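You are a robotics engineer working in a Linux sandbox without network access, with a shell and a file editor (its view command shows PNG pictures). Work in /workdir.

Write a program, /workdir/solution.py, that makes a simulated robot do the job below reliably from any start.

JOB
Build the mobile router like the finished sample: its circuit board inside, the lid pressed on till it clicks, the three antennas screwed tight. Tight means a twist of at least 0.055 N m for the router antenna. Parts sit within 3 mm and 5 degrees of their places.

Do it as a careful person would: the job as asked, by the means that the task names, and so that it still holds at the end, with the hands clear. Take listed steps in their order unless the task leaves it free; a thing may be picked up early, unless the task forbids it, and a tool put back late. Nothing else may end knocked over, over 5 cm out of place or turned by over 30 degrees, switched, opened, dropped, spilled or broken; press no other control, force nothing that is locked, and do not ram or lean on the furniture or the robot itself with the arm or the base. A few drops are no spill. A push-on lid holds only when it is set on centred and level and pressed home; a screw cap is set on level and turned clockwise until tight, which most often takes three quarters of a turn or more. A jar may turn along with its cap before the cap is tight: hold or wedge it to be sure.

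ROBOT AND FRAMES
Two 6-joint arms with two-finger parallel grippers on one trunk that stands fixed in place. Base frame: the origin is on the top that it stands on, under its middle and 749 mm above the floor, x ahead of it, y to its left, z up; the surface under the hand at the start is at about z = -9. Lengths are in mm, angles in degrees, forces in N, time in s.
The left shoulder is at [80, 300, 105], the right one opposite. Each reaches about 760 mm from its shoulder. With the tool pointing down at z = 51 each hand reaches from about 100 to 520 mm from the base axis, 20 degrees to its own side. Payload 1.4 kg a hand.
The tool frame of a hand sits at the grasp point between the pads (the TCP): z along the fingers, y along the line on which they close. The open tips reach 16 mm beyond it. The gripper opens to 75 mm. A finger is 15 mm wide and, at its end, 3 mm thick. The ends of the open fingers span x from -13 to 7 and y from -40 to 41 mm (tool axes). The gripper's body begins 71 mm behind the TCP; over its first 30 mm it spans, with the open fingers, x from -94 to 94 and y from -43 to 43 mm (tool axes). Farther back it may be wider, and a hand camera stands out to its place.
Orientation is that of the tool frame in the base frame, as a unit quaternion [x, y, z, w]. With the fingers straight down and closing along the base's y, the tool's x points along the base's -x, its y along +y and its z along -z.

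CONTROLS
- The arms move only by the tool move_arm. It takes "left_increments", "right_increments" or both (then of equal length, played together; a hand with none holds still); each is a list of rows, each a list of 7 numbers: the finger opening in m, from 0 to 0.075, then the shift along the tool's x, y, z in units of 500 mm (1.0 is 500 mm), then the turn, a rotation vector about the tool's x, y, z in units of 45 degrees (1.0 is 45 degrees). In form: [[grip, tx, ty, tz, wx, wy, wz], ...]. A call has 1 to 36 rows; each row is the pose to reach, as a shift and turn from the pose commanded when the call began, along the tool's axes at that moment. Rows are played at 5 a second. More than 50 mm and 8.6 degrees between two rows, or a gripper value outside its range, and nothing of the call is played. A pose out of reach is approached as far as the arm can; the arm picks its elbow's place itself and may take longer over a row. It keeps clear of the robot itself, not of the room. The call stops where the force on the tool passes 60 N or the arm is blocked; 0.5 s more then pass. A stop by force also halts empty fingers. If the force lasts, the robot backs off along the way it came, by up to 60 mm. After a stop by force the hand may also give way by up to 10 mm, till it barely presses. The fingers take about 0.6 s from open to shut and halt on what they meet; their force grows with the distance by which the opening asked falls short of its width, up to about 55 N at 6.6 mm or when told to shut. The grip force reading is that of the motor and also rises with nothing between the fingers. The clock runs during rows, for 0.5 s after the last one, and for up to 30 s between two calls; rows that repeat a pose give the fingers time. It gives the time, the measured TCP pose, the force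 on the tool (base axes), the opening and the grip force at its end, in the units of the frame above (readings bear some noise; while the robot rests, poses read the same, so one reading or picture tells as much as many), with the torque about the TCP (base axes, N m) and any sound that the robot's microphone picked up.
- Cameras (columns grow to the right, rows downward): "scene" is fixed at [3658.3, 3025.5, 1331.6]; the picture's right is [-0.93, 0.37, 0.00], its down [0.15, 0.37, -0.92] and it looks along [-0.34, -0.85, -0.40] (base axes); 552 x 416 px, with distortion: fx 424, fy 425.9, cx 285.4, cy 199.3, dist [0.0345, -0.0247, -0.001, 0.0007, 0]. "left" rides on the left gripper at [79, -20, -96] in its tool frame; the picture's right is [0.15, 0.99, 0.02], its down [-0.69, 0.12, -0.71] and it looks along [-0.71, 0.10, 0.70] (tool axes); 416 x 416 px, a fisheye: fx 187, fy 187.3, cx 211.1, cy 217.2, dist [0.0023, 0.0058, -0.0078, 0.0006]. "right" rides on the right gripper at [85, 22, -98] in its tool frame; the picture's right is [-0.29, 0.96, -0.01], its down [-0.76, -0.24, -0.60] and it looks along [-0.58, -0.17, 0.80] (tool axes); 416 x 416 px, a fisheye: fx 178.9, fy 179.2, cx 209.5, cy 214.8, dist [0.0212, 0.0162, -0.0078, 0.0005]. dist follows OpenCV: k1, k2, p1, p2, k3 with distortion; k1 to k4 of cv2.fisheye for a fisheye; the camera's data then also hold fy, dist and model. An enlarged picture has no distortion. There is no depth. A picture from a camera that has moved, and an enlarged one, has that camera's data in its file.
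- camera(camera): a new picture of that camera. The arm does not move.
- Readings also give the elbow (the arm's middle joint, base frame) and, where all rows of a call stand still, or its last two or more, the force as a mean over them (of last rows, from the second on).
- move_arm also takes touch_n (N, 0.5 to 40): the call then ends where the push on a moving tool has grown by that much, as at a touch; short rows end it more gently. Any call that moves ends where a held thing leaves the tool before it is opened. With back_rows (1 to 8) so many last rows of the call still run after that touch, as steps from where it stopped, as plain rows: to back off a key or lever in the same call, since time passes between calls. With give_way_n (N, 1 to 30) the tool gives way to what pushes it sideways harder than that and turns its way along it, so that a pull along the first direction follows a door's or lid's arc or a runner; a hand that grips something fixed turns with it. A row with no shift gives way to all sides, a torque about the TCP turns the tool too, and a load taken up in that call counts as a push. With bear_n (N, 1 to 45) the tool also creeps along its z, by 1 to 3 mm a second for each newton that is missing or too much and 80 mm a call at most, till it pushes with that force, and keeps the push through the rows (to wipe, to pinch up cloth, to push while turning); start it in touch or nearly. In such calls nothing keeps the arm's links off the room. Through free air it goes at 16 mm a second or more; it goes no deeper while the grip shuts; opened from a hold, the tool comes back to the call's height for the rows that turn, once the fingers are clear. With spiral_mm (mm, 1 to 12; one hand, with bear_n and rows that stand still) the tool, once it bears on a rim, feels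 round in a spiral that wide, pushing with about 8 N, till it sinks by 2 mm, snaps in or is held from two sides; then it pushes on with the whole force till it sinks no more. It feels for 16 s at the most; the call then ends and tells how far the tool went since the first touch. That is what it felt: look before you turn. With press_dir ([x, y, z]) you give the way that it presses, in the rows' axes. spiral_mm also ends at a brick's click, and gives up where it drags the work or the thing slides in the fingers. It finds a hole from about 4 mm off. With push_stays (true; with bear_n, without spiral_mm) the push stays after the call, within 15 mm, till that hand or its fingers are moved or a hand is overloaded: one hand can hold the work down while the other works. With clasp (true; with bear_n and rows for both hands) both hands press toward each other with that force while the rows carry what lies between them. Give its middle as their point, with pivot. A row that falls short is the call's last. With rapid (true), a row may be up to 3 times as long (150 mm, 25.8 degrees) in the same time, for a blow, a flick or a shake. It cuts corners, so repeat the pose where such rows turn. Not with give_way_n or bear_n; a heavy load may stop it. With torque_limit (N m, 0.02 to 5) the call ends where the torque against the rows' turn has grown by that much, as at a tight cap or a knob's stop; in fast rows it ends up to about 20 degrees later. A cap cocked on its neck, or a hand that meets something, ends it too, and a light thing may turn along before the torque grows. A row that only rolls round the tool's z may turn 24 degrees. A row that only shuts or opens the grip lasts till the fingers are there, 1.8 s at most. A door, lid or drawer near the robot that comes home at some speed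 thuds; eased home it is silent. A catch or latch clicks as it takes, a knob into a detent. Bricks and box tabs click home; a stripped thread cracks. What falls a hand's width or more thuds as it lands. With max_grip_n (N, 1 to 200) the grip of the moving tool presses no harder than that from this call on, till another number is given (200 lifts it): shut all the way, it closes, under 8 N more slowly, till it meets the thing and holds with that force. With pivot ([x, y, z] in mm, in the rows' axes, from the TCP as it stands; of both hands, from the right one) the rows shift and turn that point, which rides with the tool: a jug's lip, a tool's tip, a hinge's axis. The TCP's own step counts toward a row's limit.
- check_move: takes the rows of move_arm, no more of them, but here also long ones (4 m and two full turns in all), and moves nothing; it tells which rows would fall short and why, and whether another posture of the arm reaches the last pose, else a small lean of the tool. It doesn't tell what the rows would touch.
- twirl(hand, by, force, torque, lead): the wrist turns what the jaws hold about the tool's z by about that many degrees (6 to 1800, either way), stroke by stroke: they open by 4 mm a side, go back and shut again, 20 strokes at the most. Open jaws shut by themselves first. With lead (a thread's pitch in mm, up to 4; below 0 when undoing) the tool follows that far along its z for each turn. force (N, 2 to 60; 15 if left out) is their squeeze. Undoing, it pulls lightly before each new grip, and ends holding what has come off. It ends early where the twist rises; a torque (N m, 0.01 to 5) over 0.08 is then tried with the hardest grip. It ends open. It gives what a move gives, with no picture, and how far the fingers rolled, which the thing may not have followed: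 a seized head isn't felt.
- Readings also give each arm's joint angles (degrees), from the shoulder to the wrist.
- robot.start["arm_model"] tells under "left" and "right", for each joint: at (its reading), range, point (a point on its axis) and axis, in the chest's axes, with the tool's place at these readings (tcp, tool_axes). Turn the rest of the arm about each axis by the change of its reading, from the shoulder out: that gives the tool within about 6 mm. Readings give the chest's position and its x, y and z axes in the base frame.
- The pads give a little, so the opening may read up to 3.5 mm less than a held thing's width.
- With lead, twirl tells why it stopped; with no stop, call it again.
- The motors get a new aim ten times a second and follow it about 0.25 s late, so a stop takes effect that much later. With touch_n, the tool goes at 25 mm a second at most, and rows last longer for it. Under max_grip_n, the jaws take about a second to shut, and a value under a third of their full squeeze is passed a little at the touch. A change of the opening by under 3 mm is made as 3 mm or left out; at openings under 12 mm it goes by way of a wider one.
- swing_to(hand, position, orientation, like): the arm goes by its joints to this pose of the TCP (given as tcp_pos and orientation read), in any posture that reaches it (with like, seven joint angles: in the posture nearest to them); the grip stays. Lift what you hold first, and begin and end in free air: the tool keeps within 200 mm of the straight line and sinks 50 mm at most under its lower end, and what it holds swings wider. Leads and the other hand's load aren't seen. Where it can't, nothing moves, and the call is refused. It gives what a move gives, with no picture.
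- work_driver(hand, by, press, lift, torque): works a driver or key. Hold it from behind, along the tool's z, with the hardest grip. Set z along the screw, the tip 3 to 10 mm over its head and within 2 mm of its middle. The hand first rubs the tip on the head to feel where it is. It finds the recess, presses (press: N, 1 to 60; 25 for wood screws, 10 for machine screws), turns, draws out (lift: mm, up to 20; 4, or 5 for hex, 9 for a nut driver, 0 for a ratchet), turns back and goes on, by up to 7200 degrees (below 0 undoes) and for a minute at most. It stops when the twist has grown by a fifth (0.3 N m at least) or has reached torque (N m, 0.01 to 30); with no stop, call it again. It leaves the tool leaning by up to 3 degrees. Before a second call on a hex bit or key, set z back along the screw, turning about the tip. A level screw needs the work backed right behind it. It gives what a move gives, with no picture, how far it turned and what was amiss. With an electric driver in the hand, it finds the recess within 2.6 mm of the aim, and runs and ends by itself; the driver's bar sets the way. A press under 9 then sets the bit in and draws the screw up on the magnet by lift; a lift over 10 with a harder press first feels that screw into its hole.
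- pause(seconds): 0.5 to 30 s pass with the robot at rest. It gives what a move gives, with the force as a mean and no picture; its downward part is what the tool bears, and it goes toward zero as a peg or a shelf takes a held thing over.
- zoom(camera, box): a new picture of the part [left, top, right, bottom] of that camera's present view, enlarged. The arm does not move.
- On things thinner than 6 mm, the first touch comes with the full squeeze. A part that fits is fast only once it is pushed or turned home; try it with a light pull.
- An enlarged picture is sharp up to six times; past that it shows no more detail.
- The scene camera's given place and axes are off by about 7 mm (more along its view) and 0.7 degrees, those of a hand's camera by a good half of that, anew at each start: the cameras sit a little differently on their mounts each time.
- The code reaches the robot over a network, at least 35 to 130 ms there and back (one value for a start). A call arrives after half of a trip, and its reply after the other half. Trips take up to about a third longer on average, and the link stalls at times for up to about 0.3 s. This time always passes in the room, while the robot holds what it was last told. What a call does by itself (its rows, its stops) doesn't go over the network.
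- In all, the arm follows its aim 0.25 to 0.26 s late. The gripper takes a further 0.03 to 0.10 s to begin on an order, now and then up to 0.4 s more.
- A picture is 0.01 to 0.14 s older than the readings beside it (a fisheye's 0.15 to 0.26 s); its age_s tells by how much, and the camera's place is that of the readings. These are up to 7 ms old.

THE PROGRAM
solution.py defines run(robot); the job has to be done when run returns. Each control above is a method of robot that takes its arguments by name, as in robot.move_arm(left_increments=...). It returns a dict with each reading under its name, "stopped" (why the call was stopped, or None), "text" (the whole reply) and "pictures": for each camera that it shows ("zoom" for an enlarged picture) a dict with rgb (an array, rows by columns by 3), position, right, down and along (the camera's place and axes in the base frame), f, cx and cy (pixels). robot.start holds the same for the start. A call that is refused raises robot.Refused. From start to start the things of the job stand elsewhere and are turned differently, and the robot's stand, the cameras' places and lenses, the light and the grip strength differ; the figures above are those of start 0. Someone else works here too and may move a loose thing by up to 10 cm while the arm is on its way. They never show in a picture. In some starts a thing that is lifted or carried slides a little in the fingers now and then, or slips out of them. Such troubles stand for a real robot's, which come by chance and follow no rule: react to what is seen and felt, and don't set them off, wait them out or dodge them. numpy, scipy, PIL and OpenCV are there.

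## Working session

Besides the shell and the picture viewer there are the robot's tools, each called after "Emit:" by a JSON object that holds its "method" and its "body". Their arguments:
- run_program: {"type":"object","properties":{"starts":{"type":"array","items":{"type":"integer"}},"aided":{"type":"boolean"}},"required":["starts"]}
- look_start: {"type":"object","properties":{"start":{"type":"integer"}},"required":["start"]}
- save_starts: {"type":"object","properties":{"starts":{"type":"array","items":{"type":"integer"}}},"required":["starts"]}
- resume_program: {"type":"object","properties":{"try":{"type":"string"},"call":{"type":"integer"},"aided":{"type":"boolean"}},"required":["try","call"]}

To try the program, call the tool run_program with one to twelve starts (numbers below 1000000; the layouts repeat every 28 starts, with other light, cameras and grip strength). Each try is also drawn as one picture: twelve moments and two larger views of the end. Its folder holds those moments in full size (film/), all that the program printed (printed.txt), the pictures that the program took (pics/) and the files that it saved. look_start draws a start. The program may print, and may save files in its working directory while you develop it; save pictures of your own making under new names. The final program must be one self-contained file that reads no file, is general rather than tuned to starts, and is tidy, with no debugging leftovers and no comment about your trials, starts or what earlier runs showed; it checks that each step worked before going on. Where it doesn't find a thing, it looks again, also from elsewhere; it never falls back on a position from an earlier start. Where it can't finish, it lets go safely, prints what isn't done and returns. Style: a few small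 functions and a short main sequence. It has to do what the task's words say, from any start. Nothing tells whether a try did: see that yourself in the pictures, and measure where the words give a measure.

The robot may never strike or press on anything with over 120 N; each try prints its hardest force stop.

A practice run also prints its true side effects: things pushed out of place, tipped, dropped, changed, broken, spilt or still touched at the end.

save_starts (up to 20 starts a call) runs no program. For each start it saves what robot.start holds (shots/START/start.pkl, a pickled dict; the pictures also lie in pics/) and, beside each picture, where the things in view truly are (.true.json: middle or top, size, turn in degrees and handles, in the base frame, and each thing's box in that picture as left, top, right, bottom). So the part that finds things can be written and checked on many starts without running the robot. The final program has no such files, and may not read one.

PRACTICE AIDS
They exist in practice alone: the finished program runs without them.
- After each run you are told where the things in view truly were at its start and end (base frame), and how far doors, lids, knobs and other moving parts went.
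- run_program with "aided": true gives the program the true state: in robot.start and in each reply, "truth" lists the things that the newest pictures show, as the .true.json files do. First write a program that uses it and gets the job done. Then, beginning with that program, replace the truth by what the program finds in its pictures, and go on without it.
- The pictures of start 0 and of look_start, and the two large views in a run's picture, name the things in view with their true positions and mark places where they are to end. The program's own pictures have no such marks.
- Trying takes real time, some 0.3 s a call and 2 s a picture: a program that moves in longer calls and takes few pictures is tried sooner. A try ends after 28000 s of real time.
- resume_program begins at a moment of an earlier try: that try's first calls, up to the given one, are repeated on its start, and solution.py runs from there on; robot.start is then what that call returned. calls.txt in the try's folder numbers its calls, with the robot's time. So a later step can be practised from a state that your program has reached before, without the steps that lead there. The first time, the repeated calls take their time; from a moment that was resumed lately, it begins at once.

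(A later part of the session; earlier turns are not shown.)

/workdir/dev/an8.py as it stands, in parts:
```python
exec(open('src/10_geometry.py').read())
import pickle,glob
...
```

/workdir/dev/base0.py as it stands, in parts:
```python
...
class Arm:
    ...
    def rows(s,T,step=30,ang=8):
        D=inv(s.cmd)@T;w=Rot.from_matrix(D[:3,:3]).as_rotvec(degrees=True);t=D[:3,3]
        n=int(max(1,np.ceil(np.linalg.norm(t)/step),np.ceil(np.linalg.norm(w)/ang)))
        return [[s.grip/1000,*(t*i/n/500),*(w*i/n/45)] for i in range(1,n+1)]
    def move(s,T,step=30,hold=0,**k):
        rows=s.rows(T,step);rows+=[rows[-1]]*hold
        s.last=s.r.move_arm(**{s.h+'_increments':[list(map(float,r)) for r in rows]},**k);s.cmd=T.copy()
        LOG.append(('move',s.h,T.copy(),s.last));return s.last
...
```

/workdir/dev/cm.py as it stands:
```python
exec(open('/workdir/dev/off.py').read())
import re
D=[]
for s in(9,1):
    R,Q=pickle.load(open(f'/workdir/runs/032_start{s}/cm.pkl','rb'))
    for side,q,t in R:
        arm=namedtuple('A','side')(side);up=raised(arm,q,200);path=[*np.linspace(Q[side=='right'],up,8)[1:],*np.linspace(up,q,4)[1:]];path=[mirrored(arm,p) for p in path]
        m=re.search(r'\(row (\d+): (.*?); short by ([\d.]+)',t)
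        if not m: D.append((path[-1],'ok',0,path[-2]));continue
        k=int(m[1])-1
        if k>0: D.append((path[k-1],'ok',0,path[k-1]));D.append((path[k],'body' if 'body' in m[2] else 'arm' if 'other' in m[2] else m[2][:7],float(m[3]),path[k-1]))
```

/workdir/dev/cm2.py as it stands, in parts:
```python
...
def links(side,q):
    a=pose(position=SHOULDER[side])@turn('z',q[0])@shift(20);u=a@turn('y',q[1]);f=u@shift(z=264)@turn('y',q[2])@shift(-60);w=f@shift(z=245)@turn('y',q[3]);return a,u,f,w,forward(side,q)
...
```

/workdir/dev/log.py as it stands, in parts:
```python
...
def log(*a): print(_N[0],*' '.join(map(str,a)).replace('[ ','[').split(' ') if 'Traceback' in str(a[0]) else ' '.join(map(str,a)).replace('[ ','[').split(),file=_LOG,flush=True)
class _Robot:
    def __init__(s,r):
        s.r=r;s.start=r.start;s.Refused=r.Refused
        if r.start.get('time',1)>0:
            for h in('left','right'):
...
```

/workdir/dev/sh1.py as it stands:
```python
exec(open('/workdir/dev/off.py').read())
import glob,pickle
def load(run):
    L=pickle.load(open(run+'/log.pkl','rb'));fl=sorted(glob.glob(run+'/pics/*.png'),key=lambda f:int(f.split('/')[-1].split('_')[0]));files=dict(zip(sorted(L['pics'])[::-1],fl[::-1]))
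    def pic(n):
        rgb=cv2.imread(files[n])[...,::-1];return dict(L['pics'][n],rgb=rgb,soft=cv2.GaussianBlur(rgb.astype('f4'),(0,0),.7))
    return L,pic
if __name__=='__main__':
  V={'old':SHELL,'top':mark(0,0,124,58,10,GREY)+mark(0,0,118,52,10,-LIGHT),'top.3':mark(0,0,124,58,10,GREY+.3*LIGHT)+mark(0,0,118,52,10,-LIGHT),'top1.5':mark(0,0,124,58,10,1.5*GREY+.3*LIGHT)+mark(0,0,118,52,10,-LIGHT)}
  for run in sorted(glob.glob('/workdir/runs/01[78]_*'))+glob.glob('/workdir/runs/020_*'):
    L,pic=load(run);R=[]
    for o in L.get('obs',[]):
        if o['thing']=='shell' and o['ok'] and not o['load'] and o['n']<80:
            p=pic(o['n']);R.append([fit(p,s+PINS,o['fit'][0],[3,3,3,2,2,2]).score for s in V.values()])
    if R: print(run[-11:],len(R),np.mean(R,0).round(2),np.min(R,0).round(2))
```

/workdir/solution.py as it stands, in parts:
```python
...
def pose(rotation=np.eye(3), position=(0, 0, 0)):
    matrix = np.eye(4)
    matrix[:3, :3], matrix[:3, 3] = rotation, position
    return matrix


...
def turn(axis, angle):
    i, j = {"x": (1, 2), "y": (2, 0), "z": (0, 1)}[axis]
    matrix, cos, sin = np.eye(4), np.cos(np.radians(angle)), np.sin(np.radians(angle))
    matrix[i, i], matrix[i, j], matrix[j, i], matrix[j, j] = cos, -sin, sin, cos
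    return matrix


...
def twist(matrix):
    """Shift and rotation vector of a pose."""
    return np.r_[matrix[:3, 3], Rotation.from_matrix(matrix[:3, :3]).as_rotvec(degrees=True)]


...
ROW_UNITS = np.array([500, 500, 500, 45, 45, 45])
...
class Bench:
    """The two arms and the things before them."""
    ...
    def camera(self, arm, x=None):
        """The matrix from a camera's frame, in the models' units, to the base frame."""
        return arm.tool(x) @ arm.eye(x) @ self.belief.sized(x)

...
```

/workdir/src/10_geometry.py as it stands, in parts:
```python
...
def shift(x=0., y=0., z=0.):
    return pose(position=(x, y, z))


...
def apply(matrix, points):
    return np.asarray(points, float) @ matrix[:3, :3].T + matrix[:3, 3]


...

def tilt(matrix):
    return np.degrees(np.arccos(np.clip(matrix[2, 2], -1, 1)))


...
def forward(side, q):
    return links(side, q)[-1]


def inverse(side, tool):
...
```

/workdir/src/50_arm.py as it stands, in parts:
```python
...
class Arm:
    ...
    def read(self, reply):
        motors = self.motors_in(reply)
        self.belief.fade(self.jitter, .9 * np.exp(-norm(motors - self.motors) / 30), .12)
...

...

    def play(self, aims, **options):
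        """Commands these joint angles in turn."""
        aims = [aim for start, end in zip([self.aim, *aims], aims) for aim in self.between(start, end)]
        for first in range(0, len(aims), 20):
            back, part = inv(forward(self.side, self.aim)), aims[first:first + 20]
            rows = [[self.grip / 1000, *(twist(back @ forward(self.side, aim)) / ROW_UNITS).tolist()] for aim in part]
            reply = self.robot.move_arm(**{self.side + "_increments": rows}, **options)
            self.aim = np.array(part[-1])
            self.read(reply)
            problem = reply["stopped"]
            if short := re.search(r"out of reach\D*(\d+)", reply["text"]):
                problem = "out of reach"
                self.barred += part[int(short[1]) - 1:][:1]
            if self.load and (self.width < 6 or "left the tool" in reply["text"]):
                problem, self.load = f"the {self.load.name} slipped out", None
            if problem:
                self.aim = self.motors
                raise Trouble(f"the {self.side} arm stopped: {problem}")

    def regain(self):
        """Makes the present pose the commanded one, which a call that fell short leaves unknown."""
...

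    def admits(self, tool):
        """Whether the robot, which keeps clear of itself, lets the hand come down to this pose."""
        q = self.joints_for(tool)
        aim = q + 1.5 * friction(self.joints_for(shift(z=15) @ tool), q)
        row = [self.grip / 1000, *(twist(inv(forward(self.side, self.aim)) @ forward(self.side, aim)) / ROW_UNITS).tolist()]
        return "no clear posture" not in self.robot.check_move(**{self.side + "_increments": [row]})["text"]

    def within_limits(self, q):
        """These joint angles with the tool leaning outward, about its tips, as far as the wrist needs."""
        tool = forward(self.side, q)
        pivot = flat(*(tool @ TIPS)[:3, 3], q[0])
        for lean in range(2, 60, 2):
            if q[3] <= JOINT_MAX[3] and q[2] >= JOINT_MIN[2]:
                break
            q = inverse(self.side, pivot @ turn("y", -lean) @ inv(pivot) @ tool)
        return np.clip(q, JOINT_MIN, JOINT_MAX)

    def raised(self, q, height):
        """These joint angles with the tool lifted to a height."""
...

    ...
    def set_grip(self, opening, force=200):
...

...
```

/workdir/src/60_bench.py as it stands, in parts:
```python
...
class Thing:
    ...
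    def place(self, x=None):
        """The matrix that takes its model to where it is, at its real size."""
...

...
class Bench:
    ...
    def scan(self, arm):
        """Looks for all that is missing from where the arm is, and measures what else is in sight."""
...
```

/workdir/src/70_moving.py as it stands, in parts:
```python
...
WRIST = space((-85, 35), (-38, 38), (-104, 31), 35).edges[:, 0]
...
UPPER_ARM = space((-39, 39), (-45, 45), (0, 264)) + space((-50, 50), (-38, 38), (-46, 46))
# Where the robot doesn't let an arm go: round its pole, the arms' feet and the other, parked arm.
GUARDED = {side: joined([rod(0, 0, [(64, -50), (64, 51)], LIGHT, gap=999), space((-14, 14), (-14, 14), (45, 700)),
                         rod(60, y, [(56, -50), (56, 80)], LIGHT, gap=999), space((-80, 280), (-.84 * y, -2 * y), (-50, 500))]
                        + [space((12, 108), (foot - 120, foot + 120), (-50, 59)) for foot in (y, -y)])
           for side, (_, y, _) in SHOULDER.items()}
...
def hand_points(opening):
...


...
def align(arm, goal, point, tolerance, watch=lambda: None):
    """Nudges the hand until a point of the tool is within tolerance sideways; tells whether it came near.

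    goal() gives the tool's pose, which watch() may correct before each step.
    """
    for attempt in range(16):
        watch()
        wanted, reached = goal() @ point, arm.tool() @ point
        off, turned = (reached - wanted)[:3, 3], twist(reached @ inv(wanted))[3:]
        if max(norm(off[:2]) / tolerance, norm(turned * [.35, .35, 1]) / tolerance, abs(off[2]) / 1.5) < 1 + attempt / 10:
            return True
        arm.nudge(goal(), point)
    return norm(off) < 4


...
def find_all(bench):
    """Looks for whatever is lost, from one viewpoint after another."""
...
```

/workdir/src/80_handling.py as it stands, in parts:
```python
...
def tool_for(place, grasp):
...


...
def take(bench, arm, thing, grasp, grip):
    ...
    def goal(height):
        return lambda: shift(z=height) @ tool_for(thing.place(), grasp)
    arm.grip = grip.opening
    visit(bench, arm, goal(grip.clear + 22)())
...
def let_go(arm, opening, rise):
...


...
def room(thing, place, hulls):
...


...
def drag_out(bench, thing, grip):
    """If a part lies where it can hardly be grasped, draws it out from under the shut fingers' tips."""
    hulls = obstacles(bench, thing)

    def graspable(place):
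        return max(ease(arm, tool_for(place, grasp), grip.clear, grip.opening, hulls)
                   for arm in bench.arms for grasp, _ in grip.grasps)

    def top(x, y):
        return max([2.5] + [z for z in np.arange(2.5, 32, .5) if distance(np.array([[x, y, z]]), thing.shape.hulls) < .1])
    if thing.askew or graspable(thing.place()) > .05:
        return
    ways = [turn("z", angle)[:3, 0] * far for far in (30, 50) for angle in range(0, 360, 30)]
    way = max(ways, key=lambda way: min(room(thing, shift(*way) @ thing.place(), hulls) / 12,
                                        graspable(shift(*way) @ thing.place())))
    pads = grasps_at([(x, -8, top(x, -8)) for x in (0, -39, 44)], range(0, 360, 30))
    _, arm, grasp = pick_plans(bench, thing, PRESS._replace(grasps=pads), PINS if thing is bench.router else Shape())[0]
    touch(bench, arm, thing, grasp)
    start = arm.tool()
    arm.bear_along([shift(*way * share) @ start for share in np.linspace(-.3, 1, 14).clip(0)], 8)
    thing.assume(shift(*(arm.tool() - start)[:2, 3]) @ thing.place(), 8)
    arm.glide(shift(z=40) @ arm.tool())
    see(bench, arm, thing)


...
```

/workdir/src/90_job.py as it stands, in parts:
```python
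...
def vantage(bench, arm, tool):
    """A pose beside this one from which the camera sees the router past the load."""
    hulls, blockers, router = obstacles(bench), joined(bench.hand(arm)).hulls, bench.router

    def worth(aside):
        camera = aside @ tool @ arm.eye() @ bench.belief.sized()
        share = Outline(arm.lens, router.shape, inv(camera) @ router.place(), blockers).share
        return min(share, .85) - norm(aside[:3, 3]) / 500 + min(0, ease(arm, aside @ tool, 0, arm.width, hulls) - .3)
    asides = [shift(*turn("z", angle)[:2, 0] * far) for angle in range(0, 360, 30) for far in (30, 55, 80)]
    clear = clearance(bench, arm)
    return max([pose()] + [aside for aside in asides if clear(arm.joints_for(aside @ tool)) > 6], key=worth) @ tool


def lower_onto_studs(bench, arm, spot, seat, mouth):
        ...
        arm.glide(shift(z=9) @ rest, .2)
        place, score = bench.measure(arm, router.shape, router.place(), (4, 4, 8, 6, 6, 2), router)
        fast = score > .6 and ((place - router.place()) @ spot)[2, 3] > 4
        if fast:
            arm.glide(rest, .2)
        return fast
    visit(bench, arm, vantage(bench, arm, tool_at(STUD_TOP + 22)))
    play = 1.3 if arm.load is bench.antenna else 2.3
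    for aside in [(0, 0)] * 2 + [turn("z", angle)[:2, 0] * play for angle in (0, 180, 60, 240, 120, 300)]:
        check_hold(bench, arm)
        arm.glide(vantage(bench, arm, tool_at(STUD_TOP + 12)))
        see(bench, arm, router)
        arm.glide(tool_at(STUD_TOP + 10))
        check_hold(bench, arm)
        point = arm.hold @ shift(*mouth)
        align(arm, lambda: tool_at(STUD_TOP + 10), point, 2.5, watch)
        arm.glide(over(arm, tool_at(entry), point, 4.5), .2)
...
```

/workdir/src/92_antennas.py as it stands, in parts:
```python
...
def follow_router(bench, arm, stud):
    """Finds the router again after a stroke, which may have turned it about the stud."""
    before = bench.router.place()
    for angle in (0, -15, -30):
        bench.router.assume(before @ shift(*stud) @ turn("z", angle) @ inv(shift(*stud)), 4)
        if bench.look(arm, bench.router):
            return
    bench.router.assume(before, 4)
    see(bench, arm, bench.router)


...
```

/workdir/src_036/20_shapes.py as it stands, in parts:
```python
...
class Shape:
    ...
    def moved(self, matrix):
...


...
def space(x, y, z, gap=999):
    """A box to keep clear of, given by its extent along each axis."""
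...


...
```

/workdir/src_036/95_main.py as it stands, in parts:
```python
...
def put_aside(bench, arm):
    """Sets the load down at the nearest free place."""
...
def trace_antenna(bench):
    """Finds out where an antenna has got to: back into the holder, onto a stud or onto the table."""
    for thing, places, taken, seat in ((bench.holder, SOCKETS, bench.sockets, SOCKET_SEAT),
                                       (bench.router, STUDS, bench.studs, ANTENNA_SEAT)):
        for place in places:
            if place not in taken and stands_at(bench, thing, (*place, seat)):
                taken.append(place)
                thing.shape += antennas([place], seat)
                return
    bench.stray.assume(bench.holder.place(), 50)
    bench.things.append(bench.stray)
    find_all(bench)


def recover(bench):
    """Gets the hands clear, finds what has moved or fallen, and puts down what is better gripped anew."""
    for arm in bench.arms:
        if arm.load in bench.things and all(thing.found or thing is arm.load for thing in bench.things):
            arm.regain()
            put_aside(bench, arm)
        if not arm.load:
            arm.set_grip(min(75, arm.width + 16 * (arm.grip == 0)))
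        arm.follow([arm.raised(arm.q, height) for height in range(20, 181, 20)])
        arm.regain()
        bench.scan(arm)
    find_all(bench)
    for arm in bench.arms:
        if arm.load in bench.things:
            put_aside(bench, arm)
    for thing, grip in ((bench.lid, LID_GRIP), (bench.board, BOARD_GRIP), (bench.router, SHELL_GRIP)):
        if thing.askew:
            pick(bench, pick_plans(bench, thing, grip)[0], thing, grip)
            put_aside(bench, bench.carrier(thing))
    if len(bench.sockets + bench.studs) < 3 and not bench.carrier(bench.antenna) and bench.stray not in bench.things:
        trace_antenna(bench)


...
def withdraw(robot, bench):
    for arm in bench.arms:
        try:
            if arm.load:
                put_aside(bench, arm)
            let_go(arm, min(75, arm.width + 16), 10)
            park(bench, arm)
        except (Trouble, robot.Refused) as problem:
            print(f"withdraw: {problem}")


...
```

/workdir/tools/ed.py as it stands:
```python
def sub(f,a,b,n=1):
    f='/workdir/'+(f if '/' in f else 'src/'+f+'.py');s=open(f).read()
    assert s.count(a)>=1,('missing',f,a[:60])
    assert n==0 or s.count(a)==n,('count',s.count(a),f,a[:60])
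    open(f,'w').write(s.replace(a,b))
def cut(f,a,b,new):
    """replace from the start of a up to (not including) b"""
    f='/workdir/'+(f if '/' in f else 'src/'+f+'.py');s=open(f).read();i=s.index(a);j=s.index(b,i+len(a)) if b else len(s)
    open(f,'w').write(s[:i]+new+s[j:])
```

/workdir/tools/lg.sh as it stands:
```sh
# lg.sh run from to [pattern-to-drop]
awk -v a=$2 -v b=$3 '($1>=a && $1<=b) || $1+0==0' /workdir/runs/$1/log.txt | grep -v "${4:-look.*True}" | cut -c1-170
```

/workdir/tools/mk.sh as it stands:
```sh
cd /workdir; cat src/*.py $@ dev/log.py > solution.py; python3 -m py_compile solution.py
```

View /workdir/v/t.jpg

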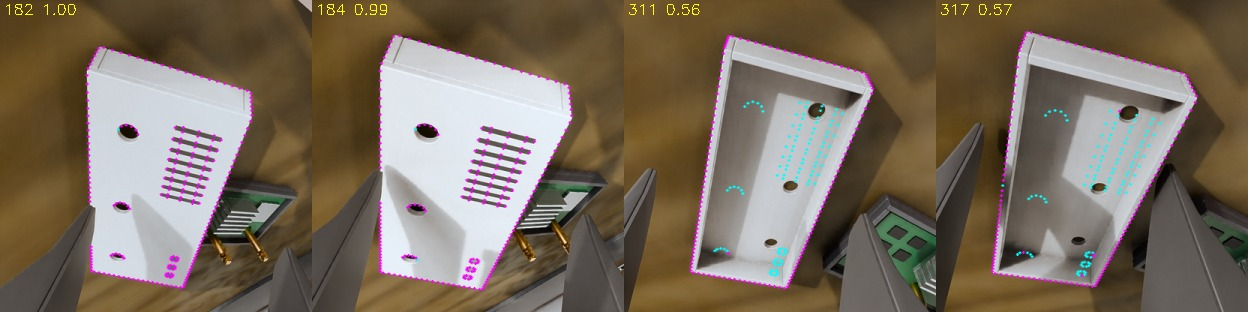

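```bash
cd /workdir && python3 - <<'E'
exec(open('tools/ed.py').read())
sub('80_handling','''        return lambda: shift(z=height) @ tool_for(thing.place(), grasp)
''','''        return lambda: tool_for(thing.place() @ shift(z=height), grasp)
''')
E
sh tools/lg.sh 042_start31 1105 1196 NONE | grep -v 'aligned\|sample\|holder' | cut -c1-90 | head -22; sh tools/lg.sh 042_start35 100 200 | grep 'TROUBLE\|aligned 1\|measure 0.[789]' | cut -c1-80;  sh tools/lg.sh 042_start54 70 160 | grep 'TROUBLE\|aligned 1\|measure 0.[789]\|sample' | cut -c1-120
```

```text
1111 stroke l 228.0 -6 -1 1 2 -1 -1 -2 -3 0 2 -1 -4 -2 -2 -1 3 8
1114 look l shell True 0.88/291 [168 79 -51] d [1. 1.4 -0.7]
1118 look l shell True 0.93/375 [168 79 -51] d [0.1 0.1 0. ]
1120 look l shell True 0.93/376 [168 79 -51] d [0.2 0. 0.1]
1122 look l shell True 0.93/378 [168 79 -51] d [0. -0. -0.]
1135 stroke l 64.0 8 8 11 13 4 7 5 8 10 15 13
1138 look l shell False 0.21/87 [168 79 -51] d [0. 0. 0.]
1139 look l shell False 0.19/77 [176 88 -66] d [0. 0. 0.]
1140 look l shell False 0.21/88 [185 94 -81] d [0. 0. 0.]
1141 look l shell False 0.21/86 [168 79 -51] d [0. 0. 0.]
1142 look l shell False 0.19/80 [168 79 -51] d [0. 0. 0.]
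1142 TROUBLE the shell is not where it was
1142 >> recover []
1153 >> tighten []
1155 look l shell True 0.83/290 [215 103 -112] d [0.1 0. 0. ]
1157 look l shell True 0.82/269 [215 103 -112] d [0. -0.2 -0. ]
1159 look l shell True 0.82/268 [215 103 -111] d [-0. 0. 0.]
1161 look l shell True 0.83/276 [215 103 -112] d [-0. -0. -0.]
1163 look l shell True 0.88/270 [215 103 -111] d [0.1 -0.1 0.2]
1165 look l shell True 0.91/277 [215 103 -111] d [0.1 -0. 0.1]
1167 look l shell True 0.91/277 [215 103 -111] d [0.1 -0. -0. ]
1173 stroke l 26.0 3 9 18 17
115 measure 0.90 [-2.9 1.1 -3.7 0.8 2.4 0.9]
156 aligned 1 calls 32 [2.7 -2.9 0.9 0.9 0.3 -0.2]
156 TROUBLE something keeps the hand from the board
182 aligned 1 calls 3 [-0.1 0.2 -1.6 0. -0. -0. ]
187 measure 0.80 [-0.2 0.4 0.2 0.1 0. -0.1]
189 measure 0.81 [-0. 0.1 -0. -0.1 0. 0. ]
70 measure 0.87 [-0.1 -0. 0.1 -0.2 -0. -0. ]
71 TROUBLE chaos drop board [225. -3. 41.]
73 TROUBLE dropped board
100 measure 0.94 [1.6 0.4 -2.5 0.1 1.4 -0.1]
101 TROUBLE no hand can get at the board
117 measure 0.75 [3.2 3.7 -0.8 0.5 -0.1 0.2]
128 aligned 1 calls 5 [0.9 -0.4 -1.1 0.8 0.2 0.2]
133 measure 0.70 [0.5 -0.2 0.2 -0.1 0.1 0. ]
135 measure 0.78 [0.1 0.4 -0.1 -0.7 0.1 -0.3]
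140 sample [411 177 -86] board [185 47 28] lid [163 -149 -19] holder [269 157 95] shell [244 -27 28] scale [1. -5.97]
149 aligned 1 calls 1 [-0. 0.1 -0. 0.3 -0. 0. ]
153 measure 0.83 [0.6 -0.1 -0.3 0.9 -0.3 0.6]
156 measure 0.83 [0.1 0.4 0.2 -0.4 0.3 -0.4]
160 measure 0.84 [0. -0.1 -0.1 -0.1 0.1 -0.1]
```

```bash
cd /workdir && python3 - <<'E'
exec(open('tools/ed.py').read())
sub('92_antennas','for angle in (0, -15, -30):','for angle in range(0, -91, -15):')
E
sh tools/mk.sh; python3 dev/sim.py "[3]" 1
```

```text
3 bo:l sh:r0.8 >(160,96) li:r ho:l l245 ho:l l245 ho:l l240 14s
```

Emit:
{"method": "run_program", "body": {"starts": [58,59,60,61,62,63,64,65,66,67,68,69]}}

```text
start 58: the program ran to its end; ended at 1295 s after 995 calls; force stops 0; side effects: none; picture: runs/043_start58/film.png
truly, at the start (base frame, mm): router bottom shell middle [200.0, -226.0, 19.0], turned 110.0 degrees; router circuit board middle [333.0, -19.0, 8.0], turned 96.0 degrees; router lid middle [384.0, -216.0, 8.0], turned -159.0 degrees; router antenna middle [228.0, 146.0, 46.0], turned -165.0 degrees; router antenna middle [234.0, 99.0, 46.0], turned 18.0 degrees; router antenna middle [241.0, 52.0, 46.0], turned -155.0 degrees; antenna holder middle [234.0, 99.0, 11.0], turned -82.0 degrees
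truly, at the end (base frame, mm): router bottom shell middle [135.0, 8.0, 19.0], turned 15.0 degrees; router circuit board middle [135.0, 9.0, 14.0], turned 15.0 degrees; router lid middle [135.0, 8.0, 21.0], turned 15.0 degrees; router antenna middle [89.0, 11.0, 74.0], turned -61.0 degrees; router antenna middle [131.0, 23.0, 74.0], turned 123.0 degrees; router antenna middle [174.0, 34.0, 74.0], turned -107.0 degrees; antenna holder middle [235.0, 98.0, 11.0], turned -82.0 degrees
The router is built.

start 59: the program ran to its end; ended at 132 s after 158 calls; force stops 0; side effects: none; picture: runs/043_start59/film.png
truly, at the start (base frame, mm): router circuit board middle [269.0, 58.0, 6.0], turned 50.0 degrees; router lid middle [335.0, -229.0, 6.0], turned 140.0 degrees; router antenna middle [303.0, 312.0, 43.0], turned 30.0 degrees; router antenna middle [318.0, 269.0, 43.0], turned 162.0 degrees; router antenna middle [334.0, 226.0, 43.0], turned 159.0 degrees; antenna holder middle [318.0, 269.0, 9.0], turned -70.0 degrees
truly, at the end (base frame, mm): router bottom shell middle [129.0, 92.0, 17.0], turned 54.0 degrees; router circuit board middle [129.0, 93.0, 12.0], turned 54.0 degrees; router lid middle [335.0, -229.0, 6.0], turned 140.0 degrees; router antenna middle [303.0, 312.0, 43.0], turned 30.0 degrees; router antenna middle [318.0, 269.0, 43.0], turned 162.0 degrees; router antenna middle [334.0, 226.0, 43.0], turned 159.0 degrees; antenna holder middle [318.0, 269.0, 9.0], turned -70.0 degrees
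lay_lid_on: the left arm stopped: out of reach
lay_lid_on: the left arm stopped: out of reach
lay_lid_on: the left arm stopped: out of reach
lay_lid_on: the left arm stopped: out of reach
lay_lid_on: the left arm stopped: out of reach
lay_lid_on: the left arm stopped: out of reach
lay_lid_on: the left arm stopped: out of reach
lay_lid_on: the left arm stopped: out of reach
withdraw: the left arm stopped: out of reach
Not done: lay_lid_on, press_lid, make_room_to_screw, set_antenna, tighten, set_antenna, tighten, set_antenna, tighten

start 60: the program ran to its end; ended at 1117 s after 871 calls; force stops 0; side effects: none; picture: runs/043_start60/film.png
truly, at the start (base frame, mm): router bottom shell middle [215.0, -62.0, 11.0], turned -148.0 degrees; router circuit board middle [419.0, 71.0, 0.0], turned -16.0 degrees; router lid middle [392.0, -306.0, 1.0], turned -129.0 degrees; antenna holder middle [146.0, 102.0, 4.0], turned -49.0 degrees
truly, at the end (base frame, mm): router bottom shell middle [174.0, -40.0, 11.0], turned -12.0 degrees; router circuit board middle [173.0, -40.0, 6.0], turned -12.0 degrees; router lid middle [174.0, -40.0, 13.0], turned -12.0 degrees; router antenna middle [177.0, -26.0, 63.0], turned 36.0 degrees; router antenna middle [135.0, -17.0, 63.0], turned -140.0 degrees; router antenna middle [218.0, -35.0, 63.0], turned 142.0 degrees; antenna holder middle [147.0, 100.0, 4.0], turned -49.0 degrees
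The router is built.

start 61: the program ran to its end; ended at 1156 s after 1046 calls; force stops 0; side effects: none; picture: runs/043_start61/film.png
truly, at the start (base frame, mm): router bottom shell middle [269.0, 72.0, 16.0], turned -166.0 degrees; router circuit board middle [166.0, -30.0, 5.0], turned -98.0 degrees; router lid middle [303.0, -87.0, 6.0], turned 105.0 degrees
truly, at the end (base frame, mm): router bottom shell middle [280.0, 102.0, 16.0], turned 151.0 degrees; router circuit board middle [280.0, 103.0, 11.0], turned 151.0 degrees; router lid middle [280.0, 102.0, 17.0], turned 151.0 degrees; router antenna middle [274.0, 90.0, 65.0], turned -92.0 degrees; router antenna middle [239.0, 110.0, 65.0], turned 31.0 degrees; router antenna middle [309.0, 71.0, 65.0], turned 111.0 degrees; antenna holder middle [79.0, 104.0, 8.0], turned -102.0 degrees
The router is built.

start 62: the program ran to its end; ended at 1265 s after 1012 calls; force stops 0; side effects: none; picture: runs/043_start62/film.png
truly, at the start (base frame, mm): router bottom shell middle [322.0, -76.0, 11.0], turned -55.0 degrees; router circuit board middle [204.0, -193.0, 0.0], turned 175.0 degrees; router lid middle [168.0, -54.0, 1.0], turned -67.0 degrees; router antenna middle [268.0, 125.0, 36.0], turned -126.0 degrees; router antenna middle [298.0, 92.0, 36.0], turned -177.0 degrees; router antenna middle [328.0, 60.0, 36.0], turned -14.0 degrees; antenna holder middle [298.0, 92.0, 4.0], turned -47.0 degrees
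truly, at the end (base frame, mm): router bottom shell middle [223.0, 1.0, 11.0], turned -150.0 degrees; router lid middle [223.0, 1.0, 13.0], turned -150.0 degrees; router antenna middle [194.0, -31.0, 62.0], turned -77.0 degrees; router antenna middle [230.0, -11.0, 62.0], turned -113.0 degrees; router antenna middle [265.0, 10.0, 62.0], turned 50.0 degrees; antenna holder middle [299.0, 92.0, 4.0], turned -47.0 degrees
insert_board: something keeps the hand from the board
The router is built.

start 63: the program ran to its end; ended at 1009 s after 1046 calls; force stops 0; side effects: none; picture: runs/043_start63/film.png
truly, at the start (base frame, mm): router bottom shell middle [323.0, -31.0, 16.0], turned -179.0 degrees; router circuit board middle [359.0, -259.0, 5.0], turned -39.0 degrees; router lid middle [101.0, -125.0, 5.0], turned -163.0 degrees; router antenna middle [225.0, 133.0, 41.0], turned -27.0 degrees; router antenna middle [256.0, 101.0, 41.0], turned 100.0 degrees; router antenna middle [288.0, 69.0, 41.0], turned -148.0 degrees; antenna holder middle [256.0, 101.0, 8.0], turned -46.0 degrees
truly, at the end (base frame, mm): router bottom shell middle [186.0, 8.0, 16.0], turned -176.0 degrees; router circuit board middle [185.0, 8.0, 11.0], turned -175.0 degrees; router lid middle [186.0, 8.0, 17.0], turned -175.0 degrees; router antenna middle [187.0, -6.0, 68.0], turned 27.0 degrees; router antenna middle [145.0, -10.0, 68.0], turned 156.0 degrees; router antenna middle [229.0, -3.0, 68.0], turned -124.0 degrees; antenna holder middle [257.0, 101.0, 8.0], turned -46.0 degrees
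The router is built.

start 64: the program ran to its end; ended at 1167 s after 972 calls; force stops 0; side effects: none; picture: runs/043_start64/film.png
truly, at the start (base frame, mm): router bottom shell middle [312.0, -144.0, 19.0], turned -79.0 degrees; router circuit board middle [347.0, -269.0, 8.0], turned 45.0 degrees; router antenna middle [263.0, 159.0, 45.0], turned 163.0 degrees; router antenna middle [274.0, 115.0, 45.0], turned -68.0 degrees; router antenna middle [284.0, 71.0, 45.0], turned -52.0 degrees; antenna holder middle [274.0, 115.0, 11.0], turned -77.0 degrees
truly, at the end (base frame, mm): router bottom shell middle [269.0, 4.0, 19.0], turned 4.0 degrees; router circuit board middle [270.0, 3.0, 14.0], turned 4.0 degrees; router lid middle [269.0, 4.0, 21.0], turned 5.0 degrees; router antenna middle [311.0, 20.0, 71.0], turned 108.0 degrees; router antenna middle [269.0, 18.0, 71.0], turned -151.0 degrees; router antenna middle [226.0, 15.0, 71.0], turned -179.0 degrees; antenna holder middle [274.0, 116.0, 11.0], turned -77.0 degrees
The router is built.

start 65: the program ran to its end; ended at 1222 s after 1337 calls; force stops 0; side effects: none; picture: runs/043_start65/film.png
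truly, at the start (base frame, mm): router bottom shell middle [299.0, -229.0, 10.0], turned 173.0 degrees; router lid middle [252.0, -50.0, 0.0], turned 86.0 degrees; antenna holder middle [91.0, 1.0, 3.0], turned -91.0 degrees
truly, at the end (base frame, mm): router bottom shell middle [256.0, -26.0, 10.0], turned -38.0 degrees; router circuit board middle [256.0, -25.0, 6.0], turned -38.0 degrees; router lid middle [256.0, -26.0, 12.0], turned -38.0 degrees; router antenna middle [232.0, 9.0, 61.0], turned 151.0 degrees; router antenna middle [297.0, -40.0, 61.0], turned -85.0 degrees; router antenna middle [264.0, -15.0, 61.0], turned 91.0 degrees; antenna holder middle [91.0, 1.0, 3.0], turned -91.0 degrees
insert_board: the board is not where it was
insert_board: the board has slid to the finger tips
insert_board: the board has slid to the finger tips
The router is built.

start 66: the program ran to its end; ended at 896 s after 740 calls; force stops 0; side effects: none; picture: runs/043_start66/film.png
truly, at the start (base frame, mm): router bottom shell middle [349.0, 9.0, 20.0], turned -124.0 degrees; router circuit board middle [319.0, -205.0, 8.0], turned -149.0 degrees; router lid middle [165.0, -97.0, 9.0], turned 142.0 degrees; antenna holder middle [230.0, 81.0, 12.0], turned -57.0 degrees
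truly, at the end (base frame, mm): router bottom shell middle [265.0, 202.0, 20.0], turned -106.0 degrees; router circuit board middle [265.0, 203.0, 14.0], turned -106.0 degrees; router lid middle [265.0, 202.0, 22.0], turned -106.0 degrees; router antenna middle [267.0, 155.0, 75.0], turned -13.0 degrees; router antenna middle [279.0, 198.0, 75.0], turned -158.0 degrees; router antenna middle [292.0, 241.0, 75.0], turned -62.0 degrees; antenna holder middle [229.0, 80.0, 12.0], turned -56.0 degrees
The router is built.

start 67: the program ran to its end; ended at 1004 s after 814 calls; force stops 0; side effects: none; picture: runs/043_start67/film.png
truly, at the start (base frame, mm): router bottom shell middle [319.0, -8.0, 18.0], turned -168.0 degrees; router circuit board middle [323.0, -164.0, 7.0], turned -100.0 degrees; router lid middle [148.0, -3.0, 8.0], turned 84.0 degrees; router antenna middle [275.0, 180.0, 43.0], turned 36.0 degrees; antenna holder middle [245.0, 147.0, 11.0], turned -133.0 degrees
truly, at the end (base frame, mm): router bottom shell middle [300.0, 72.0, 18.0], turned 176.0 degrees; router circuit board middle [300.0, 72.0, 13.0], turned 176.0 degrees; router lid middle [300.0, 72.0, 20.0], turned 176.0 degrees; router antenna middle [340.0, 55.0, 69.0], turned -136.0 degrees; router antenna middle [299.0, 58.0, 69.0], turned 71.0 degrees; router antenna middle [258.0, 61.0, 69.0], turned -111.0 degrees; antenna holder middle [248.0, 145.0, 11.0], turned -133.0 degrees
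The router is built.

start 68: the program ran to its end; ended at 1094 s after 810 calls; force stops 0; side effects: none; picture: runs/043_start68/film.png
truly, at the start (base frame, mm): router bottom shell middle [161.0, 222.0, 18.0], turned -98.0 degrees; router circuit board middle [282.0, -86.0, 7.0], turned -129.0 degrees; router lid middle [351.0, 168.0, 8.0], turned -28.0 degrees; router antenna middle [463.0, 360.0, 45.0], turned 132.0 degrees; router antenna middle [443.0, 319.0, 45.0], turned -38.0 degrees; router antenna middle [422.0, 278.0, 45.0], turned 68.0 degrees; antenna holder middle [443.0, 319.0, 11.0], turned -117.0 degrees
truly, at the end (base frame, mm): router bottom shell middle [216.0, 121.0, 18.0], turned -117.0 degrees; router circuit board middle [216.0, 122.0, 13.0], turned -117.0 degrees; router lid middle [216.0, 121.0, 20.0], turned -117.0 degrees; router antenna middle [209.0, 76.0, 72.0], turned 172.0 degrees; router antenna middle [229.0, 115.0, 72.0], turned -29.0 degrees; router antenna middle [248.0, 153.0, 72.0], turned 95.0 degrees; antenna holder middle [445.0, 318.0, 11.0], turned -116.0 degrees
The router is built.

start 69: the program ran to its end; ended at 1016 s after 921 calls; force stops 0; side effects: none; picture: runs/043_start69/film.png
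truly, at the start (base frame, mm): router circuit board middle [317.0, 52.0, 1.0], turned -4.0 degrees; router lid middle [238.0, -182.0, 1.0], turned 169.0 degrees; antenna holder middle [164.0, 133.0, 5.0], turned -109.0 degrees
truly, at the end (base frame, mm): router bottom shell middle [236.0, 33.0, 13.0], turned 38.0 degrees; router circuit board middle [236.0, 33.0, 7.0], turned 37.0 degrees; router lid middle [236.0, 33.0, 14.0], turned 37.0 degrees; router antenna middle [191.0, 18.0, 68.0], turned -169.0 degrees; router antenna middle [262.0, 72.0, 68.0], turned -49.0 degrees; router antenna middle [227.0, 45.0, 68.0], turned 20.0 degrees; antenna holder middle [165.0, 131.0, 5.0], turned -109.0 degrees
The router is built.
```

```bash
cd /workdir && sh tools/lg.sh 043_start59 120 158 | cut -c1-200 | head -16; tail -n 22 runs/043_start59/calls.txt | cut -c1-150 | head -8; python3 - <<'E'
import pickle,numpy as np
np.set_printoptions(suppress=True,linewidth=200)
L=pickle.load(open('/workdir/runs/043_start59/log.pkl','rb'))
for m in L['mov'][-16:-6]: print(m['n'],m['side'],m['q'].round(),len(m['aims']))
E
sh tools/lg.sh 043_start62 70 150 | grep 'aligned\|TROUB'; sh tools/lg.sh 043_start65 200 520 | grep 'measure\|TROUB\|touch\|aligned 1' | cut -c1-70 | head -30
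```

```text
129 >> pick ['shell']
134 aligned 2 calls 1 [-0.2 -1.2 -0. 0.5 -0. 0.1]
137 move_arm 110.7 ["left hand out of reach, approached as far as the arm can: row 1 (row 1: the arm would meet the robot's body; short by 4.0 mm and 1.0 degrees)"]
137 TROUBLE the left arm stopped: out of reach
137 >> recover []
139 move_arm 112.7 ["left hand out of reach, approached as far as the arm can: row 2 (row 2: the arm would meet the robot's body; short by 20.0 mm and 2.0 degrees)"]
139 TROUBLE the left arm stopped: out of reach
139 >> recover []
141 move_arm 114.7 ["left hand out of reach, approached as far as the arm can: row 2 (row 2: the arm would meet the robot's body; short by 21.0 mm and 2.0 degrees)"]
141 TROUBLE the left arm stopped: out of reach
141 >> recover []
143 move_arm 116.6 ["left hand out of reach, approached as far as the arm can: row 2 (row 2: the arm would meet the robot's body; short by 20.0 mm and 2.0 degrees)"]
143 TROUBLE the left arm stopped: out of reach
143 >> recover []
145 move_arm 118.6 ["left hand out of reach, approached as far as the arm can: row 2 (row 2: the arm would meet the robot's body; short by 20.0 mm and 2.0 degrees)"]
145 TROUBLE the left arm stopped: out of reach
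137 110.7 s move_arm
138 111.7 s move_arm
139 112.7 s move_arm
140 113.7 s move_arm
141 114.7 s move_arm
142 115.6 s move_arm
143 116.6 s move_arm
144 117.6 s move_arm
131 left [-83.  -6. 121.  60.   3.  39.] 38
133 left [-83.  -4. 125.  55.   3.  40.] 5
135 left [-83.  -1. 131.  48.   3.  40.] 6
138 left [-83.  -1. 130.  48.   3.  40.] 2
140 left [-83.  -1. 130.  48.   3.  40.] 2
142 left [-83.  -1. 130.  48.   3.  40.] 2
144 left [-83.  -1. 130.  48.   3.  40.] 2
146 left [-83.  -1. 130.  48.   3.  40.] 2
148 left [-83.  -1. 130.  48.   3.  40.] 2
150 left [-83.  -1. 130.  48.   3.  40.] 2
77 aligned 2 calls 3 [-0.5 0.8 -1.4 0.6 0.3 -0.1]
83 aligned 1 calls 5 [-0.2 1.1 0.1 0.5 0.4 -0. ]
109 aligned 2 calls 1 [0.3 0.5 0.2 -0.3 0.3 0.1]
142 aligned 1 calls 32 [3. 2.2 1. 0.1 -0.1 -0.1]
142 TROUBLE something keeps the hand from the board
221 aligned 1 calls 3 [-0.2 0.3 -1.4 -0.2 0. 0. ]
225 measure 0.79 [0.6 0.2 0. 0.1 0. 0.1]
228 measure 0.86 [-0.1 0.4 -0.4 0.1 0.1 0.1]
262 aligned 1 calls 1 [-0.3 -0.5 -0.7 -0.1 0.1 -0. ]
266 measure 0.90 [-0.3 0.8 -0.6 0. 0.5 -0.3]
269 measure 0.92 [0.2 -0.7 -4.4 1.4 -0.8 0.4]
269 TROUBLE the board has slid to the finger tips
273 measure 0.90 [-0.1 0.3 0.2 0.5 0.4 -0.4]
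303 aligned 1 calls 7 [-1.7 0.5 -1.3 -0.4 0.4 0.3]
307 measure 0.91 [-0.6 -0.8 0. -0.1 0.2 -0.1]
310 measure 0.28 [1.9 4.4 -2.6 -0.4 -3.7 -0.7]
311 measure 0.96 [0.5 -0.7 -9. -1.9 -1.3 0. ]
311 TROUBLE the board has slid to the finger tips
315 measure 0.84 [-0.2 0.2 0.3 0.7 0.5 -0.2]
345 aligned 1 calls 7 [-1.2 1.2 -1.4 -0.8 0.3 0.4]
349 measure 0.90 [1.5 0.1 0. 0.1 -0. -0.1]
352 measure 0.95 [0.1 -0.4 -0.3 -0.7 -0.4 0.4]
356 measure 0.94 [-0.1 0.1 0.2 0.1 0.5 0. ]
389 measure 0.92 [-0.2 0.5 0.4 0.4 0.3 -0. ]
395 measure 0.84 [3.8 4.1 -1.9 1. -0.1 -0.3]
404 aligned 1 calls 1 [-0.4 0.4 -0.2 -0.1 0.1 0.1]
408 measure 0.96 [0. 0.5 -0.6 -0.2 -0. 0.1]
410 measure 0.96 [-0. 0. 0. 0. -0. 0.]
414 measure 0.96 [-0. -0. 0. -0. 0. -0.]
425 measure 0.96 [0. -0. -0. -0. -0.1 -0. ]
430 measure 0.99 [-1.5 1.4 -0.6 -0. 0.1 -0.2]
431 >> touch ['right', 'shell']
```

```bash
cd /workdir && cat > dev/t.py <<'E'
exec(open('/workdir/dev/ob.py').read())
L=pickle.load(open('/workdir/runs/043_start59/log.pkl','rb'))
for m in L['mov'][-16:-12]:
  for q in(m['q'],m['aims'][-1]):
    upper,fore,wrist,tool=links('left',q);H=hand_points(75);P=np.r_[apply(tool,H),apply(wrist,WRIST)];o=[]
    for i,pl in enumerate(GUARDED['left'].hulls+UPPER_ARM.moved(upper).hulls):
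        d=(P@pl[:,:3].T+pl[:,3]).max(1)
        if d.min()<25: o.append((i,round(d.min()),apply(inv(tool),P[d.argmin()]).round().astype(int).tolist()))
    print(m['n'],q.round(1),tool[:3,3].round(),o)
print(apply(tool,(79,-20,-96)))
E
python3 dev/t.py; sed -n 1,12p dev/cm2.py | cut -c1-200; sh tools/lg.sh 043_start62 108 122 NONE | cut -c1-80;  python3 tools/show.py 043_start62 3 0.8 111 115 141
```

```text
131 [-82.9  -5.6 121.   60.2   3.4  39. ] [105.  78.  73.] [(1, 11, [-97, -38, -71])]
131 [-82.8  -4.6 121.6  59.7   2.8  39.5] [108.  80.  68.] [(1, 13, [-97, -38, -71])]
133 [-82.9  -4.2 124.8  55.3   3.3  39.6] [106.  79.  52.] [(0, 21, [-41, -48, -15]), (1, 11, [-97, -38, -71])]
133 [-83.3  -3.5 125.9  54.3   2.2  40. ] [108.  81.  45.] [(0, 19, [-47, -44, -20]), (1, 12, [-97, -38, -71])]
135 [-82.9  -1.5 130.5  47.6   3.2  39.6] [106.  82.  18.] [(0, 7, [-65, -37, -35]), (1, 12, [-97, -38, -71])]
135 [-83.2  -0.5 131.5  45.6   2.5  39.1] [107.  82.  11.] [(0, 1, [-65, -55, -35]), (1, 11, [-97, -38, -71])]
138 [-83.   -1.2 130.4  47.6   2.9  39.5] [106.  82.  18.] [(0, 7, [-65, -38, -35]), (1, 12, [-97, -38, -71])]
138 [-83.   -1.2 130.4  47.6   2.9  39.5] [106.  82.  18.] [(0, 7, [-65, -38, -35]), (1, 12, [-97, -38, -71])]
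[136.26 165.13 107.48]
exec(open('/workdir/dev/cm.py').read())
from scipy.optimize import minimize
Q=[];Y=[];K=[]
for q,l,s,prev in D:
    if l in('body','arm'):
        n=norm((forward('right',q)-forward('right',prev))[:3,3]);q=q+(prev-q)*min(.9,max(0,s-12)/max(n,1))
    if 'joint' not in l: Q.append(q);Y.append(l=='ok');K.append(l)
Q=np.array(Q);Y=np.array(Y);K=np.array(K)
def links(side,q):
    a=pose(position=SHOULDER[side])@turn('z',q[0])@shift(20);u=a@turn('y',q[1]);f=u@shift(z=264)@turn('y',q[2])@shift(-60);w=f@shift(z=245)@turn('y',q[3]);return a,u,f,w,forward(side,q)
Ls=np.array([links('right',q) for q in Q]);OL=np.array(links('left',np.array([25,-25,118,84,0,0.])))
G=np.array(list(itertools.product((0,.33,.67,1),(0,.5,1),(0,.5,1))));G=G[(abs(G-.5)>.4).any(1)]
109 look r board True 0.85/172 [214 -191 176] d [-0.1 -0. -0. ]
109 aligned 2 calls 1 [0.3 0.5 0.2 -0.3 0.3 0.1]
111 look r board True 0.86/159 [214 -191 175] d [-0.4 0.4 -0.5]
113 look r board True 0.83/154 [214 -190 175] d [-0.3 0.2 -0.2]
115 look r board True 0.83/155 [213 -190 175] d [-0.2 0.2 -0.3]
117 look r board True 0.87/161 [213 -190 175] d [-0. 0.1 -0.3]
119 look r board True 0.84/156 [213 -190 174] d [-0.1 0.1 -0.2]
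121 look r board True 0.83/153 [213 -190 174] d [-0. 0. -0.2]
```

View /workdir/v/t.jpg

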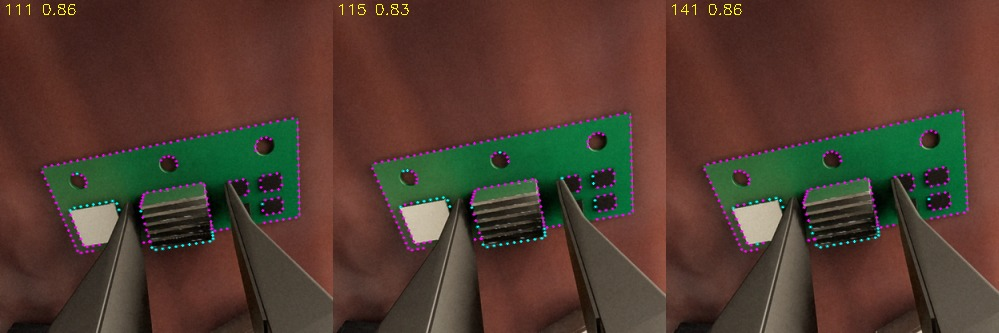

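```bash
cd /workdir && cat src/*.py > solution.py && cat >> solution.py <<'E'

def run(robot):
    r=robot.start;T=pose(Rotation.from_quat(r['left_orientation']).as_matrix(),r['left_tcp_pos']);o=[]
    def chk(v,g=.075):
        t=robot.check_move(left_increments=[[g,*(twist(inv(T)@shift(*v)@T)/ROW_UNITS).tolist()]])['text'];m=re.search(r'short by ([\d.]+)',t)
        return m[1][:-2] if m else 'ok'
    for z in (0,20,-10):
        print(z,chk((0,0,z)),chk((0,0,z),.06),[[chk((*turn('z',a)[:2,0]*f,z)) for a in range(0,360,45)] for f in(3,10)])
    print(robot.check_move(left_increments=[[.075,*(twist(inv(T)@shift(-10,0,20)@T)/ROW_UNITS).tolist()]])['text'][:500])
E
```

```text
(no output)
```

Emit:
{"method": "resume_program", "body": {"try": "043_start59", "call": 140}}

```text
start 59: the program ran to its end; ended at 118 s after 55 calls; force stops 0; side effects: none; picture: runs/044_start59/film.png
truly, at the start (base frame, mm): router circuit board middle [269.0, 58.0, 6.0], turned 50.0 degrees; router lid middle [335.0, -229.0, 6.0], turned 140.0 degrees; router antenna middle [303.0, 312.0, 43.0], turned 30.0 degrees; router antenna middle [318.0, 269.0, 43.0], turned 162.0 degrees; router antenna middle [334.0, 226.0, 43.0], turned 159.0 degrees; antenna holder middle [318.0, 269.0, 9.0], turned -70.0 degrees
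truly, at the end (base frame, mm): router circuit board middle [129.0, 93.0, 12.0], turned 54.0 degrees; router lid middle [335.0, -229.0, 6.0], turned 140.0 degrees; router antenna middle [303.0, 312.0, 43.0], turned 30.0 degrees; router antenna middle [318.0, 269.0, 43.0], turned 162.0 degrees; router antenna middle [334.0, 226.0, 43.0], turned 159.0 degrees; antenna holder middle [318.0, 269.0, 9.0], turned -70.0 degrees
0 ok ok [['ok', 'ok', 'ok', 'ok', '3', '3', 'ok', 'ok'], ['ok', 'ok', 'ok', 'ok', '10', '10', '10', '10']]
20 ok ok [['ok', 'ok', 'ok', 'ok', '20', '20', '20', 'ok'], ['ok', 'ok', 'ok', 'ok', '23', '23', '23', '22']]
-10 ok ok [['ok', 'ok', 'ok', 'ok', '10', '10', '10', '10'], ['ok', 'ok', 'ok', 'ok', '14', '14', '14', '14']]
left hand would fall short: row 1 (row 1: the arm would meet the robot's body; short by 23.0 mm and 0.0 degrees; another posture of the arm reaches the last pose)
```

```bash
cd /workdir && python3 - <<'E'
exec(open('tools/ed.py').read())
sub('50_arm','''    def play(self, aims, **options):
''','''    def rows(self, aims):
        """The argument that has the robot go through these joint angles."""
        back = inv(forward(self.side, self.aim))
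        moves = [twist(back @ forward(self.side, aim)) / ROW_UNITS for aim in aims]
        return {self.side + "_increments": [[self.grip / 1000, *move.tolist()] for move in moves]}

    def play(self, aims, **options):
''')
cut('50_arm','            back, part = inv(forward','            self.aim = np.array(part[-1])','''            part = aims[first:first + 20]
            reply = self.robot.move_arm(**self.rows(part), **options)
''')
cut('50_arm','        row = [self.grip / 1000, *(twist(inv(forward','    def within_limits','''        return "no clear posture" not in self.robot.check_move(**self.rows([aim]))["text"]

    def back_out(self):
        """Takes the hand up, edging aside if it has come up against the robot's own body."""
        tool = forward(self.side, self.motors)
        for aside in [(0, 0, 0), *around(4, 8), *around(12, 8)]:
            aims = [self.raised(inverse(self.side, shift(*aside) @ tool), height) for height in range(20, 181, 20)]
            if "fall short" not in self.robot.check_move(**self.rows(aims))["text"]:
                break
        self.play(aims)
        self.regain()

''')
sub('10_geometry','''def tilt(matrix):
    return np.degrees(np.arccos(np.clip(matrix[2, 2], -1, 1)))
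''','''def around(radius, count):
    """So many level shifts of one length, evenly spread."""
    return [radius * turn("z", 360 * k / count)[:3, 0] for k in range(count)]
''')
sub('80_handling','''    ways = [turn("z", angle)[:3, 0] * far for far in (30, 50) for angle in range(0, 360, 30)]
    way = max(ways, key=lambda way: min(room(thing, shift(*way) @ thing.place(), hulls) / 12,
                                        graspable(shift(*way) @ thing.place())))
''','''    way = max(around(30, 12) + around(50, 12), key=gain)
''')
sub('80_handling','''    def top(x, y):
''','''    def gain(way):
        place = shift(*way) @ thing.place()
        return min(room(thing, place, hulls) / 12, graspable(place))

    def top(x, y):
''')
sub('90_job','''[shift(*turn("z", angle)[:2, 0] * far) for angle in range(0, 360, 30) for far in (30, 55, 80)]''','''[shift(*aside) for far in (30, 55, 80) for aside in around(far, 12)]''')
sub('90_job','''[(0, 0)] * 2 + [turn("z", angle)[:2, 0] * play for angle in (0, 180, 60, 240, 120, 300)]''','''[(0, 0)] * 2 + [sign * aside for aside in around(play, 3) for sign in (1, -1)]''')
sub('70_moving','space((-14, 14), (-14, 14), (45, 700))','space((-20, 20), (-20, 20), (45, 700))')
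sub('70_moving','    return norm(off) < 4\n','    return norm(off[:2]) < 6 and off[2] < 4\n')
cut('95_main','def recover(bench):','    find_all(bench)\n    for arm','''def recover(bench):
    """Gets the hands clear, finds what has moved or fallen, and puts down what is better gripped anew."""
    for arm in bench.arms:
        cornered = "out of reach" in arm.reply["text"]
        if arm.load in bench.things and not cornered and all(thing.found or thing is arm.load for thing in bench.things):
            arm.regain()
            put_aside(bench, arm)
        if not arm.load:
            arm.set_grip(min(75, arm.width + 16 * (arm.grip == 0)))
        arm.back_out()
        bench.scan(arm)
''')
sub('95_main','''            let_go(arm, min(75, arm.width + 16), 10)
''','''            arm.set_grip(min(75, arm.width + 16))
            arm.back_out()
''')
E
grep -n 'tilt(' src/*.py; sh tools/mk.sh;  python3 dev/sim.py "[3,9]" 1; grep -ho 'check_move.*' runs/0*/printed.txt | head -2; sed -n '/^def withdraw/,/^# ---/p' src/95_main.py
```

```text
3 bo:l sh:r0.7 >(160,96) TRAVEL0(goal 40) li:r ho:l l245 ho:l l245 ho:l l240 10s
9 TRAVEL-17(goal -17) DRAG[50.  0.] sh:r >(304,-216) bo:r0.9 sh:r >(328,-216) li:r sh:r0.9 >(256,-24) ho:l l235 ho:l r235 ho:l0.8 put0.6 r240 29s
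def withdraw(robot, bench):
    for arm in bench.arms:
        try:
            if arm.load:
                put_aside(bench, arm)
            arm.set_grip(min(75, arm.width + 16))
            arm.back_out()
            park(bench, arm)
        except (Trouble, robot.Refused) as problem:
            print(f"withdraw: {problem}")


# ---------------------------------------------------------------- the job
```

```bash
cd /workdir && sed -i 's/if "fall short" not in self.robot.check_move/if "short by" not in self.robot.check_move/' src/50_arm.py && grep -n 'short by' src/50_arm.py && cat src/*.py > solution.py && cat >> solution.py <<'E'

def run(robot):
    class R:
        start=dict(robot.start,pictures={h:robot.camera(camera=h)['pictures'][h] for h in('left','right')})
        def __getattr__(s,k): return getattr(robot,k)
    b=Bench(R())
    for a in b.arms:
        a.back_out();print(a.side,a.q.round(),forward(a.side,a.q)[:3,3].round())
E
```

```text
112:            if "short by" not in self.robot.check_move(**self.rows(aims))["text"]:
```

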